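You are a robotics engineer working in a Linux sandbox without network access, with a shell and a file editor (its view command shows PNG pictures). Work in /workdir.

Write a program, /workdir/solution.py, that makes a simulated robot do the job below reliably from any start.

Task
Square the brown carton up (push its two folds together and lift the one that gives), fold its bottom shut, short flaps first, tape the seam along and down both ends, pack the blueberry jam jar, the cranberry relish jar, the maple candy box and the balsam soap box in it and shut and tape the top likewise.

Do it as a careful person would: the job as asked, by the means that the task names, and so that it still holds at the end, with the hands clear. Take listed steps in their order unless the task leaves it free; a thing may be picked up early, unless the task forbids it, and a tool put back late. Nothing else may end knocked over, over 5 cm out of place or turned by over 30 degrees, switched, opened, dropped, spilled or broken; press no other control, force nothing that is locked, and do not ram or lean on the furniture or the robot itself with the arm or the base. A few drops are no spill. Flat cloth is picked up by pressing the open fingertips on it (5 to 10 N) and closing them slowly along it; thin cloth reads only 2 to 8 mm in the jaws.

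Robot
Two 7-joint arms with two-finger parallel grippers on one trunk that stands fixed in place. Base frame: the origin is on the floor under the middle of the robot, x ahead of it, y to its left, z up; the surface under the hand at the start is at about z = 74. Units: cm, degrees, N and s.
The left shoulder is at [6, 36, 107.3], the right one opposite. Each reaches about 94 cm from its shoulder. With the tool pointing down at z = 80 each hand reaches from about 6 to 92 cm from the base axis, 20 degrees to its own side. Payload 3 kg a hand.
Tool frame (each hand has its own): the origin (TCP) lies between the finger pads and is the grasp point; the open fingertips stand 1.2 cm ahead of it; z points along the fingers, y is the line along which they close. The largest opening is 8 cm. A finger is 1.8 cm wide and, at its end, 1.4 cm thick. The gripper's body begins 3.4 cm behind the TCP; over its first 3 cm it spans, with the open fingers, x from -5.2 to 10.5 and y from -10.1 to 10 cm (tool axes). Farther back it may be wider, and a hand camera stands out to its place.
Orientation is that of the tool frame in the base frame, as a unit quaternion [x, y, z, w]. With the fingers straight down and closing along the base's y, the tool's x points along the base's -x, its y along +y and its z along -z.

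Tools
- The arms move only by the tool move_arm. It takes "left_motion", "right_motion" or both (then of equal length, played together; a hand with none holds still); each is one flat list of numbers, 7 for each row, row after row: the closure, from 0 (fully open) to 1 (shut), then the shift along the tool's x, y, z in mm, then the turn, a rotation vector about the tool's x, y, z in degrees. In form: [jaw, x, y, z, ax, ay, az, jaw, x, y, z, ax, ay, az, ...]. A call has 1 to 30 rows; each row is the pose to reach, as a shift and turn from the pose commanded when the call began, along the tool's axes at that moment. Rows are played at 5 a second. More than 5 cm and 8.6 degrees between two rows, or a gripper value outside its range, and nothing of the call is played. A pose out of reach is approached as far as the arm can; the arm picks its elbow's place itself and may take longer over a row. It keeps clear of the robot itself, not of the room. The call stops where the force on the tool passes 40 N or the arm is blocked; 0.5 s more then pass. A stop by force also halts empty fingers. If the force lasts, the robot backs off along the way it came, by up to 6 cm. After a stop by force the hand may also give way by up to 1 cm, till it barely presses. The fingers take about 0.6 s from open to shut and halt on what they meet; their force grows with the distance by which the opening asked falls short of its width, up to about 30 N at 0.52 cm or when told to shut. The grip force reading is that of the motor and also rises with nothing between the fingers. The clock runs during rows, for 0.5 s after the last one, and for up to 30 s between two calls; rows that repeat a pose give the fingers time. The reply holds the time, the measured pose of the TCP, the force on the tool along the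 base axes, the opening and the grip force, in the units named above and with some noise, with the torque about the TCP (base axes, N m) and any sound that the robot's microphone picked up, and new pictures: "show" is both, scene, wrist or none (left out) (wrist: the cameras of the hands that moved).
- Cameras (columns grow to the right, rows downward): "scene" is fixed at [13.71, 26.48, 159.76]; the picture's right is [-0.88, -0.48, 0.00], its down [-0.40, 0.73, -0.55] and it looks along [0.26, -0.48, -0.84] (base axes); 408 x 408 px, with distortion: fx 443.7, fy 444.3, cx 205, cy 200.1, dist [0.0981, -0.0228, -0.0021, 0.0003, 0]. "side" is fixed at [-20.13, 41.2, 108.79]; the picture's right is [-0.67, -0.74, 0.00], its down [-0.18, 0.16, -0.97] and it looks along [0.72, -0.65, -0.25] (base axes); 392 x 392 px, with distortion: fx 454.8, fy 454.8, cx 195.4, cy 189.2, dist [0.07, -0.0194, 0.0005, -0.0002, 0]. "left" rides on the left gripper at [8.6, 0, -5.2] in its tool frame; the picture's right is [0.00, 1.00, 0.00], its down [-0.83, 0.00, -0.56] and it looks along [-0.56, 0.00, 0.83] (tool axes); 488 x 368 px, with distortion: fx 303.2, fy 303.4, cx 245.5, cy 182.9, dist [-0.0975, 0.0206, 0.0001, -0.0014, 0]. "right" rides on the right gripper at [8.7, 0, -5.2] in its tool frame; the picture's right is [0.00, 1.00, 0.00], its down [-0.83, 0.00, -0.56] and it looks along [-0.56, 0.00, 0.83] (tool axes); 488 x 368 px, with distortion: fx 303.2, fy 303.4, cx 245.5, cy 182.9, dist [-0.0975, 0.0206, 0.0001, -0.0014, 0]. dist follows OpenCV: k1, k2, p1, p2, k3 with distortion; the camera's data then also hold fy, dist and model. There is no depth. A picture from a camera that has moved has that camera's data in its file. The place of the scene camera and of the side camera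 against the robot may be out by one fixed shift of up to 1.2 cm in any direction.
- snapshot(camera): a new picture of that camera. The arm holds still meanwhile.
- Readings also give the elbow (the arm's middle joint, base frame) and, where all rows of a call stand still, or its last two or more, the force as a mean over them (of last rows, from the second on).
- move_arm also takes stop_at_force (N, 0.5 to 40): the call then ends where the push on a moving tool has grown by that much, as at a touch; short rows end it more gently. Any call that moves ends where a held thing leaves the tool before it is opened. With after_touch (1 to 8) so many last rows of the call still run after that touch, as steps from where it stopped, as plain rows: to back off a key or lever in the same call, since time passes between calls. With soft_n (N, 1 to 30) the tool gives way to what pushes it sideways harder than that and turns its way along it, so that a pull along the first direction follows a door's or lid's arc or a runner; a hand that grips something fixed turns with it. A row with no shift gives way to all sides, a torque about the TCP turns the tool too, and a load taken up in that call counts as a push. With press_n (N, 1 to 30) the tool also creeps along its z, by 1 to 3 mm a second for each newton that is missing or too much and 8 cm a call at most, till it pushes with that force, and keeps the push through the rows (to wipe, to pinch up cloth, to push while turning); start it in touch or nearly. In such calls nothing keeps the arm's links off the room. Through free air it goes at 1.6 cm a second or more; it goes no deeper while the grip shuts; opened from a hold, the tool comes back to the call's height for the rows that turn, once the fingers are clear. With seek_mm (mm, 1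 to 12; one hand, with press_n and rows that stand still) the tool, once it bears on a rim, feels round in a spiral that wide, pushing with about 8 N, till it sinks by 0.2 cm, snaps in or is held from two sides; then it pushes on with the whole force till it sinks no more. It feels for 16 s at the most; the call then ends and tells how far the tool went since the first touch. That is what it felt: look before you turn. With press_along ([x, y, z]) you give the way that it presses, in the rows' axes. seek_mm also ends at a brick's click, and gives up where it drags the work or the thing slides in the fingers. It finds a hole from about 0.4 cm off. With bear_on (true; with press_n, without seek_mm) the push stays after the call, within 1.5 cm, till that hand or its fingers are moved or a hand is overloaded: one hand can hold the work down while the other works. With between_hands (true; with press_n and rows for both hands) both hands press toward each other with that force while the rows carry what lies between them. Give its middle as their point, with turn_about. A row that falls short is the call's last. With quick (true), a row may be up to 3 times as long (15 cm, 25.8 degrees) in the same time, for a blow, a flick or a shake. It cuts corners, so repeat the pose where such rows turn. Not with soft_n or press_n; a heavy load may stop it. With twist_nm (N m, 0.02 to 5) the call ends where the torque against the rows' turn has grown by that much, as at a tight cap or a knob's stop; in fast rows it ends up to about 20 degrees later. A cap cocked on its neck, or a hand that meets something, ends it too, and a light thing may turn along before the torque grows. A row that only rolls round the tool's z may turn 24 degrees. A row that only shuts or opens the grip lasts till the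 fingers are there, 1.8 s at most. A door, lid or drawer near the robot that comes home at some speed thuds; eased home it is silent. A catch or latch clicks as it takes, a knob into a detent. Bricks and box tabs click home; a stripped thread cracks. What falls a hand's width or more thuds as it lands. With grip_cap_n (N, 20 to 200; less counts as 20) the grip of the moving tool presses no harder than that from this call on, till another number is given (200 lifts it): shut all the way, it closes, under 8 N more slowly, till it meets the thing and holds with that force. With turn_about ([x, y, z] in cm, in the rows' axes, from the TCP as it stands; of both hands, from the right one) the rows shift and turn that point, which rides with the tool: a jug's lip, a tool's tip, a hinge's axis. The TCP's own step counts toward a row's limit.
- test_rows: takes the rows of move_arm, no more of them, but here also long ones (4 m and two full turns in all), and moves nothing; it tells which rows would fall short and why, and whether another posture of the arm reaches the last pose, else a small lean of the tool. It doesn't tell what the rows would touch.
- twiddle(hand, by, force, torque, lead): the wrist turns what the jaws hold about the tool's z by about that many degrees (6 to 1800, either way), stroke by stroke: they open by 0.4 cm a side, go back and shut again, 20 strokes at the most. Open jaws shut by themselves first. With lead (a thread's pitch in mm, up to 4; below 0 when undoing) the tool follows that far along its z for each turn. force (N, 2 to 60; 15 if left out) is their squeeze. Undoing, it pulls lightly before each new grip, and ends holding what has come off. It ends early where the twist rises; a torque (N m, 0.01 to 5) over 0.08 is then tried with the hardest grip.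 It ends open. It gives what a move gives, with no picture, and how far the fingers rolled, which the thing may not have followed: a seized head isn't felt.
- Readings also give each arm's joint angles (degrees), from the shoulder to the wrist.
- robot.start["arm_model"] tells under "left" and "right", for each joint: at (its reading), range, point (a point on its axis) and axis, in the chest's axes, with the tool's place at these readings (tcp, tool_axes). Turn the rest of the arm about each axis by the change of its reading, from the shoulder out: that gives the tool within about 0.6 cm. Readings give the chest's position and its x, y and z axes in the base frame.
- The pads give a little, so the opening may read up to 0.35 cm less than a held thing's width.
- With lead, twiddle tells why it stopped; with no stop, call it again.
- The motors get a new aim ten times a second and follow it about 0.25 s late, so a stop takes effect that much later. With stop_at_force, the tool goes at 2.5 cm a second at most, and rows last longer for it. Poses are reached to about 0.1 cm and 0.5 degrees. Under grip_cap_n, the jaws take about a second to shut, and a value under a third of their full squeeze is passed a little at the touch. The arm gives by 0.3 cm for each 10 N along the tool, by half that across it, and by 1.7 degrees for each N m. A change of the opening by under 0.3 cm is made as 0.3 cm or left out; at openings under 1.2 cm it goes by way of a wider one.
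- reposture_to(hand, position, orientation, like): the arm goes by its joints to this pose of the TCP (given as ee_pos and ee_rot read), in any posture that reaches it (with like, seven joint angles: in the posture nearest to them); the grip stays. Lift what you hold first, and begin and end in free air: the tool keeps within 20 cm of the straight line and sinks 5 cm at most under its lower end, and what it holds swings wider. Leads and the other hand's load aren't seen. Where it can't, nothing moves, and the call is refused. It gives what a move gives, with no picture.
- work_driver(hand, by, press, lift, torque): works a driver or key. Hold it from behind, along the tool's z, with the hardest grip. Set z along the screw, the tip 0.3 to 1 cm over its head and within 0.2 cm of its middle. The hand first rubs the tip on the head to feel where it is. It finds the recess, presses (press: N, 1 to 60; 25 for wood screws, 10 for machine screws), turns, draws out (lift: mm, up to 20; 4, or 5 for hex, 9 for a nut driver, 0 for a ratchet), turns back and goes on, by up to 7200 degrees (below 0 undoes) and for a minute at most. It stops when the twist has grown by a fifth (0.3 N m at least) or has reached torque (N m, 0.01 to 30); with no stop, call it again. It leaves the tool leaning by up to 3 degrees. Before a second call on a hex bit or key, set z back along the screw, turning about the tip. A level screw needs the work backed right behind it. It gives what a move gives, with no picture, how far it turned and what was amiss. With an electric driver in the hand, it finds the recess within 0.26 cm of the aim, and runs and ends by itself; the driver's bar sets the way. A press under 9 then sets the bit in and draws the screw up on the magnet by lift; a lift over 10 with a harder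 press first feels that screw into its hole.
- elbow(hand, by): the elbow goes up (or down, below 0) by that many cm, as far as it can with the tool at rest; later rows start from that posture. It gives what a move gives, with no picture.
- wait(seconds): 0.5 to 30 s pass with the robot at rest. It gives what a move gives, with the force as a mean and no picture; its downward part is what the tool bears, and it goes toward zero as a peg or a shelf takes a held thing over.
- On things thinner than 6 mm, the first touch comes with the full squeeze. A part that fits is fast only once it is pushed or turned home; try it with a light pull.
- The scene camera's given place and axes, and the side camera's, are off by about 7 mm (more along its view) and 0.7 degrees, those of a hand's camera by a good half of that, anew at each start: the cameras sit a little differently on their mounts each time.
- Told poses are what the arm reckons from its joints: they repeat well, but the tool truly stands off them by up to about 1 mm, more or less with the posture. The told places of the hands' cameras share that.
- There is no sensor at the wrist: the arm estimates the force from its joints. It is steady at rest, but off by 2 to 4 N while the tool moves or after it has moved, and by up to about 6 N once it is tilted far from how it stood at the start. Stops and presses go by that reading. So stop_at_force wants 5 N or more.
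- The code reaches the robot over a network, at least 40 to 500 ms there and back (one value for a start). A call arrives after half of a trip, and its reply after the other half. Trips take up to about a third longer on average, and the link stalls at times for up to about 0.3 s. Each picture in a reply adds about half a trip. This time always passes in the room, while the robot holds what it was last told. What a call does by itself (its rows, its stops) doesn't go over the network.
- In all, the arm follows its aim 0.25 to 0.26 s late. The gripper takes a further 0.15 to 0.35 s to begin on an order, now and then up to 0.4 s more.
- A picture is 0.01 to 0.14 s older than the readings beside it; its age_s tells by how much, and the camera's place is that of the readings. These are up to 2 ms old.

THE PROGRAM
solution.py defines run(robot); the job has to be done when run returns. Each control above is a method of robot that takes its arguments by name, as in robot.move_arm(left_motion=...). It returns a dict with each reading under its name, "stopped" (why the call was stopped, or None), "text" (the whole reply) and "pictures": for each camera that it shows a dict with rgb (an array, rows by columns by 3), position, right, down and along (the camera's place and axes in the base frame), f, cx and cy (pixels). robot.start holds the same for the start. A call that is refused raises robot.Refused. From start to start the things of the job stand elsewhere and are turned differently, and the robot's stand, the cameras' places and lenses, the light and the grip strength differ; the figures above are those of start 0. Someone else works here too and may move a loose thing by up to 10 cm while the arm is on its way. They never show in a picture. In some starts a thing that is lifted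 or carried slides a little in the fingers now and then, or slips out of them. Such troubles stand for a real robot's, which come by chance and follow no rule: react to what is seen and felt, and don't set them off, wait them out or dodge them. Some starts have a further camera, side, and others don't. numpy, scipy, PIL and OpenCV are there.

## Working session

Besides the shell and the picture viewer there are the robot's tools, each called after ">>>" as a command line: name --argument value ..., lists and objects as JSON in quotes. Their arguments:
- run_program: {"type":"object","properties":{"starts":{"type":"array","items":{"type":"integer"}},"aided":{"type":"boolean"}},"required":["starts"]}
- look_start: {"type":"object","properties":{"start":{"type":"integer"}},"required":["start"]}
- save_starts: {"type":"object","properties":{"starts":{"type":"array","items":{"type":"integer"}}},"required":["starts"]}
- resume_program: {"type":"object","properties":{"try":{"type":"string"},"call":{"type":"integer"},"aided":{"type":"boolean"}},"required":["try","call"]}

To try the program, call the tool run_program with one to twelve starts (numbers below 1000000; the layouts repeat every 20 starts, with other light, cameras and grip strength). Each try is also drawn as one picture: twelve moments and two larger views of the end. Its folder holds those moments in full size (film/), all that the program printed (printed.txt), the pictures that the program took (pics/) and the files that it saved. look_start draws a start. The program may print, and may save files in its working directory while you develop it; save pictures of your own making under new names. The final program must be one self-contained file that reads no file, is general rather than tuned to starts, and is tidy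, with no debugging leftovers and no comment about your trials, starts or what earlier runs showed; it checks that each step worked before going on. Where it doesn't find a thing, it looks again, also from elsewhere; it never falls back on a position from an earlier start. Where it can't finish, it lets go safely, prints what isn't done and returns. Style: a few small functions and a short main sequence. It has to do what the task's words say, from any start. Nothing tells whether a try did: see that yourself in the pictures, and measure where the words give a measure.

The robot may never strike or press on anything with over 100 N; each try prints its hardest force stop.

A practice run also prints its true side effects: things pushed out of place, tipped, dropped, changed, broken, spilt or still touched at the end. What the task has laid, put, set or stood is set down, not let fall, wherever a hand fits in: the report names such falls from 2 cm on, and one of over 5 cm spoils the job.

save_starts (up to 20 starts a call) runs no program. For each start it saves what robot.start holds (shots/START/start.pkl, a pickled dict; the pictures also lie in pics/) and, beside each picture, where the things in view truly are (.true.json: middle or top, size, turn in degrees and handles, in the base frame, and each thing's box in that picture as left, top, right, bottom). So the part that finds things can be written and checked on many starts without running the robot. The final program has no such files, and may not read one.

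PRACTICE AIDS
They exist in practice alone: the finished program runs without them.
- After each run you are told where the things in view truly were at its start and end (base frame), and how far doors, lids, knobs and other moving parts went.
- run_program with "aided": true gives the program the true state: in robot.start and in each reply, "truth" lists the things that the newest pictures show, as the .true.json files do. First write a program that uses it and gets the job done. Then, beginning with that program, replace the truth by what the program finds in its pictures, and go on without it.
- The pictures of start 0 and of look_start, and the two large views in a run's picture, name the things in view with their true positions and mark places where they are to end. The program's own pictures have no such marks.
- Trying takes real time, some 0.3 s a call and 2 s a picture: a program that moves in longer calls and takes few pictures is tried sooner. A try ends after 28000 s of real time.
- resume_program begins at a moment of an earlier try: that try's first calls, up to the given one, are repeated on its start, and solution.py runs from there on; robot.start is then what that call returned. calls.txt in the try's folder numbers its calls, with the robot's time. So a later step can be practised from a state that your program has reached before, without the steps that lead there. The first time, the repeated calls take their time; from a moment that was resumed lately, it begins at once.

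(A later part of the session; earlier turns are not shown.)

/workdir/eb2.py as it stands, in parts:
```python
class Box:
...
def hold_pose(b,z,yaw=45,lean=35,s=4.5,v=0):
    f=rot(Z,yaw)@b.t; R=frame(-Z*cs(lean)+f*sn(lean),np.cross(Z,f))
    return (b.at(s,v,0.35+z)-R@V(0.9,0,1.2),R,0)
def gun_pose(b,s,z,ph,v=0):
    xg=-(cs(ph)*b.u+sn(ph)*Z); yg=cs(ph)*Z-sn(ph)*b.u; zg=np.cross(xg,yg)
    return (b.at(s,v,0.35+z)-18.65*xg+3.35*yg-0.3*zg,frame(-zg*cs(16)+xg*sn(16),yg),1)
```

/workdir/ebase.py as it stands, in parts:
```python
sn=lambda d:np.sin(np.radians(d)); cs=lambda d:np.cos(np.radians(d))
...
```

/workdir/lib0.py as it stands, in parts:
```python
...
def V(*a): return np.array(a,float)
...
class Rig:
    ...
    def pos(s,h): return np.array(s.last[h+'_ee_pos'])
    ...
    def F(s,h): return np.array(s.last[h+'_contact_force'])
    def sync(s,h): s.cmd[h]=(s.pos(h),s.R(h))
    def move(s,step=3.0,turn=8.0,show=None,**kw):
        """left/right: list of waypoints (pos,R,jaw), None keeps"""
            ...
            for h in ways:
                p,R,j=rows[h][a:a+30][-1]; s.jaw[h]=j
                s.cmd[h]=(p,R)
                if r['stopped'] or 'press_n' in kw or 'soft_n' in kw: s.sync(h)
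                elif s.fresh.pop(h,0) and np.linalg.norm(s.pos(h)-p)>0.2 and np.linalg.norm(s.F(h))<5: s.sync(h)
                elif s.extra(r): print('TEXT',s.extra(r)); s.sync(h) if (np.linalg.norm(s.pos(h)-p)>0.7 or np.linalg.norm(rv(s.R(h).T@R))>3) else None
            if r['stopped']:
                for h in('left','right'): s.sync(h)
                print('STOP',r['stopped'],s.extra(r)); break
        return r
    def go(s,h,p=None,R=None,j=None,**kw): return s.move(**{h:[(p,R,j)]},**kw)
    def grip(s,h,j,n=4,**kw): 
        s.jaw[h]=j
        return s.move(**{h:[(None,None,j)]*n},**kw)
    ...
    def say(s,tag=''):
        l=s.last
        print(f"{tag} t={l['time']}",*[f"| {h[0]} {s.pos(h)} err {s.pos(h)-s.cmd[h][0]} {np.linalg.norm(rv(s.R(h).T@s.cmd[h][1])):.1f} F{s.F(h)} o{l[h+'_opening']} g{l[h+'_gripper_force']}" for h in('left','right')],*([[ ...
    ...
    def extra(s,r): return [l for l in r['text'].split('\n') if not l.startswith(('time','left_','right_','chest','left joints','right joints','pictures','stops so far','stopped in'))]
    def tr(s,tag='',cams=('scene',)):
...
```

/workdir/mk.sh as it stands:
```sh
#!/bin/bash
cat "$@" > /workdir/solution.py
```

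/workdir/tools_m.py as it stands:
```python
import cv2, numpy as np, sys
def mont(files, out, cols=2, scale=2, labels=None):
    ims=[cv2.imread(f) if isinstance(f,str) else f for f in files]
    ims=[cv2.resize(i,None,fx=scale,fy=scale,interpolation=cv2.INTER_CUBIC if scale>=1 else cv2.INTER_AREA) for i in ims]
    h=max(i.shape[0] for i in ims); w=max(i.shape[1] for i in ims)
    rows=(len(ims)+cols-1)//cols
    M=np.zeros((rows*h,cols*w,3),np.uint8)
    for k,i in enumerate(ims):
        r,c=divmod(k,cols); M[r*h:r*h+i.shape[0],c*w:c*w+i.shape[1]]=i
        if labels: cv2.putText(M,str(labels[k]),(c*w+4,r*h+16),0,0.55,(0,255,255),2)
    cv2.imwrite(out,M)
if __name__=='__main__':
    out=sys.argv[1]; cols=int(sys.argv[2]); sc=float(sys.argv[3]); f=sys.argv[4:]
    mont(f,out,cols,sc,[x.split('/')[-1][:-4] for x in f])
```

View /workdir/tmp/a.png

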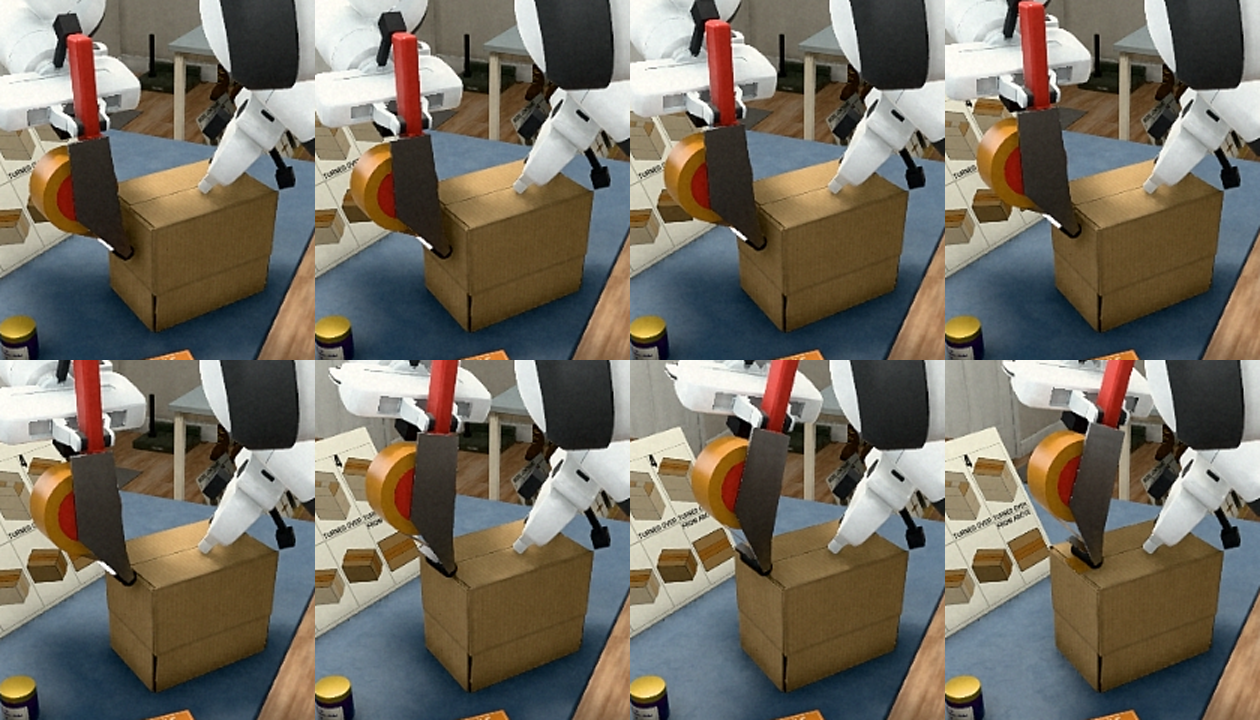

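```bash
cd /workdir
python3 - <<'EOF'
import glob,cv2
from tools_m import mont
f=sorted(glob.glob('runs/025_start14/pics/*scene.png'))[1:]
ims=[cv2.imread(x)[110:230,130:250] for x in f][-3:]
mont(ims,'tmp/a.png',3,3.5)
EOF
```

```text
(no output)
```

View /workdir/tmp/a.png

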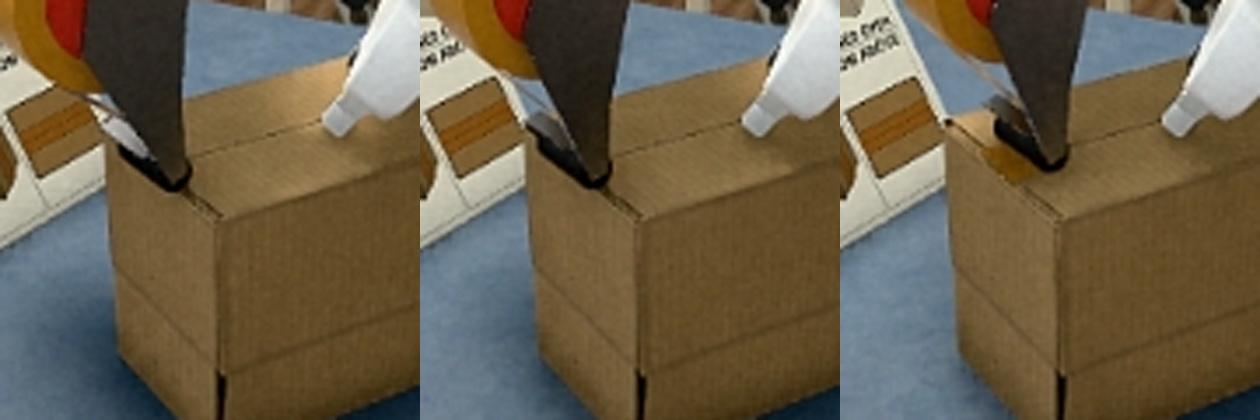

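```bash
cd /workdir && cat > e15.py <<'EOF'
def gp(b,s,z,ph,fs=0,fz=0):
    """roller centre at (s,z) while the carton pushes it with (fs,fz)"""
    l=V(18.65*cs(ph)-3.35*sn(ph),18.65*sn(ph)+3.35*cs(ph)); m=V(-l[1],l[0]); F=V(fs,fz)
    e=0.04*F+0.00055*m*(m@F)
    return gun_pose(b,s-e[0],z-e[1],ph)
def run(robot):
    g=Rig(robot); g.joints=False; b=Box((47.45,-19.45),-125,92.65)
    g.jaw['left']=0; B=np.array([b.u,b.t,Z])
    def go(W,tag,cams=('scene',),**kw):
        r=g.move(right=[gp(b,*w) for w in W],**kw); F=g.F('right'); e=g.pos('right')-g.cmd['right'][0]; T=np.array(r['right_wrist_torque'])
        print(tag,W[-1],'F',B@F,'T',(B@T)[1].round(2),'o',r['right_opening'],'FL',B@g.F('left'))
        if cams: g.tr('   ',cams); t=g.truth.get('red tape gun'); t and print('    gun',B@(V(*t['centre'])-g.pos('right')))
        assert not r['stopped']
    go([(-16,6,110),(-15,-5.5,130),(-13.2,-5.5,130)],'pre',(),step=1.5)
    for f in(2,4,6): go([(-12.55,-5.5,130,-f)]*2,'wall',step=0.4)
    go([(-12.55,-4.5,130,-4,-2)],'up',step=0.4)
    go([(-12.55,-3,110,-3,-2),(-12.55,-2,90,-3,-2)],'up',step=1,turn=4)
    go([(-12.55,-0.3,90,-3,-2)],'up',step=0.5)
    go([(-12.2,0.6,90,-3,0),(-11.6,1.15,95,-3,3),(-11,1.25,100,-3,6)],'edge',step=0.5,turn=4)
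    go([(-8,1.2,100,-2,8)],'top',step=0.6)
    go([(-4,1.2,100,-2,8)],'top',('scene','side'),step=0.6)
    g.move(left=[hold_pose(b,2.5)],step=1); g.tr('lifted',('scene',))
    g.move(left=[hold_pose(b,2.5,0,45,0,-5.5),hold_pose(b,-0.6,0,45,0,-5.5)],step=1.5); g.say(); g.tr('side',('scene',))
    go([(4,1.2,90,-2,8)],'top',step=0.8)
    go([(11,1.2,70,-2,8)],'top',step=0.8,turn=4)
    go([(11.6,1.1,60,0,8),(12.2,0.6,45,4,6),(12.55,-0.3,35,6,3)],'edge',('scene','side'),step=1,turn=4)
    go([(12.55,-3,30,6,2),(12.55,-5.5,30,6,2)],'down',('side',),step=0.6)
    for ph in(45,52,58,66): go([(12.55,-5.5,ph,4,2)],'cut',('side',),step=1,turn=3)
    go([(14,-5.5,66),(16,-3,66),(18,6,66)],'away',('side','scene'),step=0.7)
EOF
./mk.sh lib0.py ebase.py eb2.py e15.py
```

```text
(no output)
```

>>> resume_program --try "runs/024_start14" --call 67 --aided true

```text
start 14: the program crashed; ended at 144 s after 3 calls; force stops 0; side effects: gift carton back bottom is still touched; gift carton front bottom is still touched; gift gun is still touched; picture: runs/026_start14/film.png
truly, at the start (base frame, cm): brown carton middle [47.6, -17.6, 74.2], turned -94.0 degrees; blueberry jam jar middle [63.4, 6.1, 76.8], turned 159.0 degrees; brown carton inside top [42.7, -17.3, 81.8], turned -94.0 degrees; cranberry relish jar middle [64.2, 14.7, 76.8], turned -90.0 degrees; maple candy box middle [42.0, 3.3, 75.5], turned -137.0 degrees; balsam soap box middle [44.9, 17.2, 75.5], turned -153.0 degrees; brown carton back wall middle [46.5, -32.6, 75.1], turned to 178.0 degrees (shut 90.0, open 0.0); brown carton back bottom flap middle [37.1, -31.9, 75.1], turned to 0.0 degrees (shut 90.0, open 0.0); brown carton right wall middle [46.2, -36.1, 74.4], turned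 to 2.0 degrees (shut 90.0, open 0.0); brown carton back top flap middle [55.8, -33.3, 75.1], turned to 0.0 degrees (shut 90.0, open 0.0); brown carton right bottom flap middle [37.2, -35.4, 74.4], turned to -0.0 degrees (shut 90.0, open 0.0); brown carton left wall middle [47.9, -14.1, 74.8], turned to 2.0 degrees (shut 90.0, open 0.0); brown carton front bottom flap middle [38.3, -16.9, 74.2], turned to 0.0 degrees (shut 90.0, open 0.0); brown carton left bottom flap middle [38.9, -13.4, 74.8], turned to 0.0 degrees (shut 90.0, open 0.0); brown carton right top flap middle [55.2, -36.8, 74.4], turned to -0.0 degrees (shut 90.0, open 0.0); brown carton front top flap middle [57.0, -18.3, 74.2], turned to 0.0 degrees (shut 90.0, open 0.0)
truly, at the end (base frame, cm): brown carton middle [41.2, -15.0, 87.1], turned -125.0 degrees; blueberry jam jar middle [63.4, 6.1, 76.8], turned 159.0 degrees; brown carton inside top [47.5, -19.3, 92.1], turned -125.0 degrees; cranberry relish jar middle [64.2, 14.7, 76.8], turned -90.0 degrees; maple candy box middle [42.0, 3.3, 75.5], turned -137.0 degrees; balsam soap box middle [44.9, 17.2, 75.5], turned -153.0 degrees; brown carton right bottom flap middle [43.2, -25.6, 92.3], turned to 90.0 degrees (shut 90.0, open 0.0); brown carton back bottom flap middle [50.5, -21.8, 92.7], turned to 90.3 degrees (shut 90.0, open 0.0); brown carton front bottom flap middle [44.3, -17.1, 92.7], turned to 90.3 degrees (shut 90.0, open 0.0); red tape gun middle [60.6, 0.3, 111.0], turned -159.0 degrees; brown carton right wall middle [41.0, -28.7, 87.1], turned to 88.7 degrees (shut 90.0, open 0.0); brown carton back wall middle [53.6, -24.0, 87.1], turned to 91.3 degrees (shut 90.0, open 0.0); brown carton left bottom flap middle [51.5, -13.4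, 92.3], turned to 90.0 degrees (shut 90.0, open 0.0); brown carton left wall middle [53.8, -10.3, 87.1], turned to 88.7 degrees (shut 90.0, open 0.0); brown carton right top flap middle [41.0, -28.7, 78.1], turned to -0.0 degrees (shut 90.0, open 0.0); brown carton back top flap middle [53.6, -24.0, 77.8], turned to -0.5 degrees (shut 90.0, open 0.0)
truly, parts that move: brown carton back wall turns from 90 (shut) to 0 (open) degrees: 178 at the start, 91.3 to 178 on the way, 91.3 at the end; brown carton back bottom flap turns from 90 (shut) to 0 (open) degrees: 0 at the start, 0 to 90.3 on the way, 90.3 at the end; brown carton right wall turns from 90 (shut) to 0 (open) degrees: 2 at the start, 2 to 88.7 on the way, 88.7 at the end; brown carton back top flap turns from 90 (shut) to 0 (open) degrees: 0 at the start, -0.6 to 0 on the way, -0.5 at the end; brown carton right bottom flap turns from 90 (shut) to 0 (open) degrees: -0 at the start, -0 to 90 on the way, 90 at the end; brown carton left wall turns from 90 (shut) to 0 (open) degrees: 2 at the start, 2 to 88.7 on the way, 88.7 at the end; brown carton front bottom flap turns from 90 (shut) to 0 (open) degrees: 0 at the start, 0 to 90.3 on the way, 90.3 at the end; brown carton left bottom flap turns from 90 (shut) to 0 (open) degrees: 0 at the start, 0 to 90 on the way, 90 at the end
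TEXT ['right hand out of reach, approached as far as the arm can: row 4 (row 4: the arm would meet the other arm; short by 1.4 cm and 5.0 degrees)']
pre (-13.2, -5.5, 130) F [ 0.84 -1.73 -7.2 ] T -0.07 o 2.2 FL [-0.07  0.44 14.4 ]
TEXT ['right hand out of reach, approached as far as the arm can: row 2 (row 2: the arm would meet the other arm; short by 0.6 cm and 1.0 degrees)', 'the right upper arm leant on something, up to 6 N']
Traceback (most recent call last):
  File "solution.py", line 237, in run
    for f in(2,4,6): go([(-12.55,-5.5,130,-f)]*2,'wall',step=0.4)
                     ~~^^^^^^^^^^^^^^^^^^^^^^^^^^^^^^^^^^^^^^^^^^
  File "solution.py", line 232, in go
    r=g.move(right=[gp(b,*w) for w in W],**kw); F=g.F('right'); e=g.pos('right')-g.cmd['right'][0]; T=np.array(r['right_wrist_torque'])
  File "solution.py", line 52, in move
    r=s.note(s.r.move_arm(**args))
             ~~~~~~~~~~~~^^^^^^^^
Refused: row 1 steps farther than a row can; nothing moved
```

```bash
cd /workdir && sed 's/bato=[-0-9]* //;s/rito=[-0-9]* //;s/riwa=[0-9]* //;s/bawa=[0-9]* //;s/) (\[.*//' runs/026_start14/printed.txt | cut -c1-150 | head -48; python3 - <<'EOF'
import glob,cv2
from tools_m import mont
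f=sorted(glob.glob('runs/026_start14/pics/*scene.png'))[1:]
ims=[cv2.imread(x)[80:240,125:285] for x in f][-14:]
f=sorted(glob.glob('runs/026_start14/pics/*side.png'))[1:]
ims+=[cv2.imread(x)[110:270,100:260] for x in f][-7:]
mont(ims,'tmp/a.png',6,1.4)
EOF
```

```text
TEXT ['right hand out of reach, approached as far as the arm can: row 4 (row 4: the arm would meet the other arm; short by 1.4 cm and 5.0 degrees)']
pre (-13.2, -5.5, 130) F [ 0.84 -1.73 -7.2 ] T -0.07 o 2.2 FL [-0.07  0.44 14.4 ]
TEXT ['right hand out of reach, approached as far as the arm can: row 2 (row 2: the arm would meet the other arm; short by 0.6 cm and 1.0 degrees)', '
Traceback (most recent call last):
  File "solution.py", line 237, in run
    for f in(2,4,6): go([(-12.55,-5.5,130,-f)]*2,'wall',step=0.4)
                     ~~^^^^^^^^^^^^^^^^^^^^^^^^^^^^^^^^^^^^^^^^^^
  File "solution.py", line 232, in go
    r=g.move(right=[gp(b,*w) for w in W],**kw); F=g.F('right'); e=g.pos('right')-g.cmd['right'][0]; T=np.array(r['right_wrist_torque'])
  File "solution.py", line 52, in move
    r=s.note(s.r.move_arm(**args))
             ~~~~~~~~~~~~^^^^^^^^
Refused: row 1 steps farther than a row can; nothing movedTraceback (most recent call last):
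  File "<stdin>", line 7, in <module>
  File "/workdir/tools_m.py", line 5, in mont
    h=max(i.shape[0] for i in ims); w=max(i.shape[1] for i in ims)
ValueError: max() iterable argument is empty
```

View /workdir/tmp/a.png

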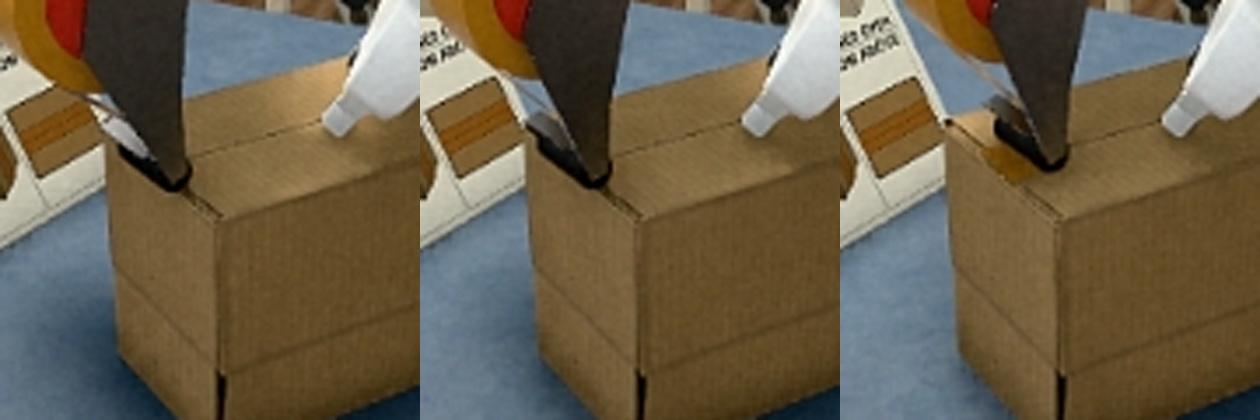

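```bash
cd /workdir
python3 - <<'EOF'
s=open('lib0.py').read()
s=s.replace("""                print('STOP',r['stopped'],s.extra(r)); break
""","""                print('STOP',r['stopped'],s.extra(r)); break
            if 'out of reach' in r['text']:
                for h in ways: s.sync(h)
                break
""")
open('lib0.py','w').write(s)
s=open('e15.py').read()
s=s.replace("    go([(-16,6,110)","""    g.move(left=[hold_pose(b,8),hold_pose(b,8,-40,35,7),hold_pose(b,5,-40,35,7)],step=1.5); g.move(left=[hold_pose(b,-1.0,-40,35,7)],step=0.8); g.joints=True; g.say(); g.joints=False; g.tr('hold',('scene',))
    go([(-16,6,110)""").replace("go([(-4,1.2,100,-2,8)]","go([(-5,1.2,100,-2,8)]").replace("hold_pose(b,2.5)]","hold_pose(b,2.5,-40,35,7)]")
open('e15.py','w').write(s)
EOF
./mk.sh lib0.py ebase.py eb2.py e15.py
cat > crop.py <<'EOF'
import glob,cv2,sys
from tools_m import mont
d=sorted(glob.glob('/workdir/runs/*'))[-1]; ims=[];lab=[]
for a in sys.argv[3:]:
    cam,n,x,y,w,h=a.split(','); x,y,w,h=map(int,(x,y,w,h))
    f=[f for f in sorted(glob.glob(f'{d}/pics/*{cam}.png')) if '/000_' not in f][-int(n):]
    ims+=[cv2.imread(p)[y:y+h,x:x+w] for p in f]; lab+=[p.split('/')[-1][:3] for p in f]
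mont(ims,'/workdir/tmp/a.png',int(sys.argv[1]),float(sys.argv[2]),lab)
EOF
cat > pr.sh <<'EOF'
#!/bin/bash
d=$(ls -d /workdir/runs/* | tail -1)
sed 's/bato=[-0-9]* //;s/rito=[-0-9]* //;s/leto=[-0-9]* //;s/riwa=[0-9]* //;s/bawa=[0-9]* //;s/) (\[.*//' $d/printed.txt | cut -c1-${2:-170} | head -${1:-40}
EOF
chmod +x pr.sh
```

```text
(no output)
```

>>> resume_program --try "runs/024_start14" --call 67 --aided true

```text
start 14: the program crashed; ended at 147 s after 6 calls; force stops 1, the hardest at 52 N; side effects: gift carton back bottom is still touched; gift gun is still touched; gift carton front bottom is still touched; picture: runs/027_start14/film.png
truly, at the start (base frame, cm): brown carton middle [47.6, -17.6, 74.2], turned -94.0 degrees; blueberry jam jar middle [63.4, 6.1, 76.8], turned 159.0 degrees; brown carton inside top [42.7, -17.3, 81.8], turned -94.0 degrees; cranberry relish jar middle [64.2, 14.7, 76.8], turned -90.0 degrees; maple candy box middle [42.0, 3.3, 75.5], turned -137.0 degrees; balsam soap box middle [44.9, 17.2, 75.5], turned -153.0 degrees; brown carton back wall middle [46.5, -32.6, 75.1], turned to 178.0 degrees (shut 90.0, open 0.0); brown carton back bottom flap middle [37.1, -31.9, 75.1], turned to 0.0 degrees (shut 90.0, open 0.0); brown carton right wall middle [46.2, -36.1, 74.4], turned to 2.0 degrees (shut 90.0, open 0.0); brown carton back top flap middle [55.8, -33.3, 75.1], turned to 0.0 degrees (shut 90.0, open 0.0); brown carton right bottom flap middle [37.2, -35.4, 74.4], turned to -0.0 degrees (shut 90.0, open 0.0); brown carton left wall middle [47.9, -14.1, 74.8], turned to 2.0 degrees (shut 90.0, open 0.0); brown carton front bottom flap middle [38.3, -16.9, 74.2], turned to 0.0 degrees (shut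 90.0, open 0.0); brown carton left bottom flap middle [38.9, -13.4, 74.8], turned to 0.0 degrees (shut 90.0, open 0.0); brown carton right top flap middle [55.2, -36.8, 74.4], turned to -0.0 degrees (shut 90.0, open 0.0); brown carton front top flap middle [57.0, -18.3, 74.2], turned to 0.0 degrees (shut 90.0, open 0.0)
truly, at the end (base frame, cm): brown carton middle [47.1, -15.1, 87.1], turned -173.0 degrees; blueberry jam jar middle [63.4, 6.1, 76.8], turned 159.0 degrees; brown carton inside top [48.0, -22.7, 92.1], turned -173.0 degrees; cranberry relish jar middle [64.2, 14.7, 76.8], turned -90.0 degrees; maple candy box middle [42.0, 3.3, 75.5], turned -137.0 degrees; balsam soap box middle [44.9, 17.2, 75.5], turned -153.0 degrees; brown carton right bottom flap middle [40.4, -23.8, 92.3], turned to 89.7 degrees (shut 90.0, open 0.0); brown carton back bottom flap middle [47.8, -26.6, 92.7], turned to 89.8 degrees (shut 90.0, open 0.0); brown carton front bottom flap middle [47.6, -18.8, 93.5], turned to 78.0 degrees (shut 90.0, open 0.0); red tape gun middle [61.2, 1.0, 110.7], turned -142.0 degrees; brown carton right wall middle [36.6, -24.1, 87.1], turned to 87.4 degrees (shut 90.0, open 0.0); brown carton back wall middle [48.3, -30.4, 87.1], turned to 92.6 degrees (shut 90.0, open 0.0); brown carton right top flap middle [36.6, -24.0, 78.1], turned to -0.0 degrees (shut 90.0, open 0.0); brown carton back top flap middle [48.3, -30.4, 77.8], turned to -0.2 degrees (shut 90.0, open 0.0); brown carton front top flap middle [47.2, -15.4, 77.8], turned to 3.9 degrees (shut 90.0, open 0.0); brown carton left top flap middle [58.8, -21.5, 78.1], turned to 0.0 degrees (shut 90.0, open 0.0)
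truly, parts that move: brown carton back wall turns from 90 (shut) to 0 (open) degrees: 178 at the start, 91.3 to 178 on the way, 92.6 at the end; brown carton back bottom flap turns from 90 (shut) to 0 (open) degrees: 0 at the start, 0 to 90.4 on the way, 89.8 at the end; brown carton right wall turns from 90 (shut) to 0 (open) degrees: 2 at the start, 2 to 88.7 on the way, 87.4 at the end; brown carton back top flap turns from 90 (shut) to 0 (open) degrees: 0 at the start, -4.5 to 0 on the way, -0.2 at the end; brown carton right bottom flap turns from 90 (shut) to 0 (open) degrees: -0 at the start, -0 to 90.1 on the way, 89.7 at the end; brown carton left wall turns from 90 (shut) to 0 (open) degrees: 2 at the start, 2 to 88.7 on the way, 87.4 at the end; brown carton front bottom flap turns from 90 (shut) to 0 (open) degrees: 0 at the start, 0 to 90.3 on the way, 78 at the end; brown carton left bottom flap turns from 90 (shut) to 0 (open) degrees: 0 at the start, 0 to 90.4 on the way, 90.4 at the end
TEXT ['left hand out of reach, approached as far as the arm can: row 1 (row 1: the arm would meet the other arm; short by 1.1 cm and 0.0 degrees)']
 t=143.0 | l [ 43.53 -25.26  94.33] err [ 0.08 -0.03  0.83] 1.2 F[ 0.1 -2.9 24.3] o7.96 g0.1 | r [ 58.81  -3.93 117.59] err [ 0.03  0.02 -0.05] 0.1 F[-0.9 -1.3 -6.9] o2.2 g25.2 [9, 44, 50, 107, -59, 16, 20] [7, 43, 8, 65, 70, 128, 67]
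hold babo=90 bato=-4 bawa=93 frbo=79 frto=7 leto=0 ribo=90 rito=-0 riwa=87 ([47.1, -15.4, 87.1], -173.0, 90) ([48.0, -23.0, 92.1], -173.0)
TEXT ['right hand out of reach, approached as far as the arm can: row 5 (row 5: the arm is stretched; short by 1.3 cm and 5.0 degrees)']
pre (-13.2, -5.5, 130) F [ 0.95 -0.31 -6.3 ] T -0.04 o 2.2 FL [ 1.43  1.61 24.2 ]
STOP stopped in row 1 (left hand): the force on the tool passed its limit at 52 N (the readings are from after the stop); the commanded pose is now the measured one ['the right upper arm leant on something, up to 29 N']
wall (-12.55, -5.5, 130, -2) F [ 1.06 -1.34 -7.  ] T 0.05 o 2.2 FL [ 2.9  -0.65  5.8 ]
    babo=90 bato=-0 bawa=93 frbo=78 frto=4 leto=0 ribo=90 rito=-0 riwa=87 ([47.1, -15.1, 87.1], -173.0, 90) ([48.0, -22.7, 92.1], -173.0)
    gun [-0.31 -0.33 -5.18]
Traceback (most recent call last):
  File "solution.py", line 241, in run
    for f in(2,4,6): go([(-12.55,-5.5,130,-f)]*2,'wall',step=0.4)
                     ~~^^^^^^^^^^^^^^^^^^^^^^^^^^^^^^^^^^^^^^^^^^
  File "solution.py", line 238, in go
    assert not r['stopped']
           ^^^^^^^^^^^^^^^^
AssertionError
```

```bash
cd /workdir && ./pr.sh 42; python3 crop.py 6 1.35 scene,15,125,80,160,160 side,9,100,110,160,160
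```

```text
TEXT ['left hand out of reach, approached as far as the arm can: row 1 (row 1: the arm would meet the other arm; short by 1.1 cm and 0.0 degrees)']
 t=143.0 | l [ 43.53 -25.26  94.33] err [ 0.08 -0.03  0.83] 1.2 F[ 0.1 -2.9 24.3] o7.96 g0.1 | r [ 58.81  -3.93 117.59] err [ 0.03  0.02 -0.05] 0.1 F[-0.9 -1.3 -6.9] o2.2
hold babo=90 frbo=79 frto=7 ribo=90 ([47.1, -15.4, 87.1], -173.0, 90
TEXT ['right hand out of reach, approached as far as the arm can: row 5 (row 5: the arm is stretched; short by 1.3 cm and 5.0 degrees)']
pre (-13.2, -5.5, 130) F [ 0.95 -0.31 -6.3 ] T -0.04 o 2.2 FL [ 1.43  1.61 24.2 ]
STOP stopped in row 1 (left hand): the force on the tool passed its limit at 52 N (the readings are from after the stop); the commanded pose is now the measured one ['the
wall (-12.55, -5.5, 130, -2) F [ 1.06 -1.34 -7.  ] T 0.05 o 2.2 FL [ 2.9  -0.65  5.8 ]
    babo=90 frbo=78 frto=4 ribo=90 ([47.1, -15.1, 87.1], -173.0, 90
    gun [-0.31 -0.33 -5.18]
Traceback (most recent call last):
  File "solution.py", line 241, in run
    for f in(2,4,6): go([(-12.55,-5.5,130,-f)]*2,'wall',step=0.4)
                     ~~^^^^^^^^^^^^^^^^^^^^^^^^^^^^^^^^^^^^^^^^^^
  File "solution.py", line 238, in go
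    assert not r['stopped']
           ^^^^^^^^^^^^^^^^
AssertionError
```

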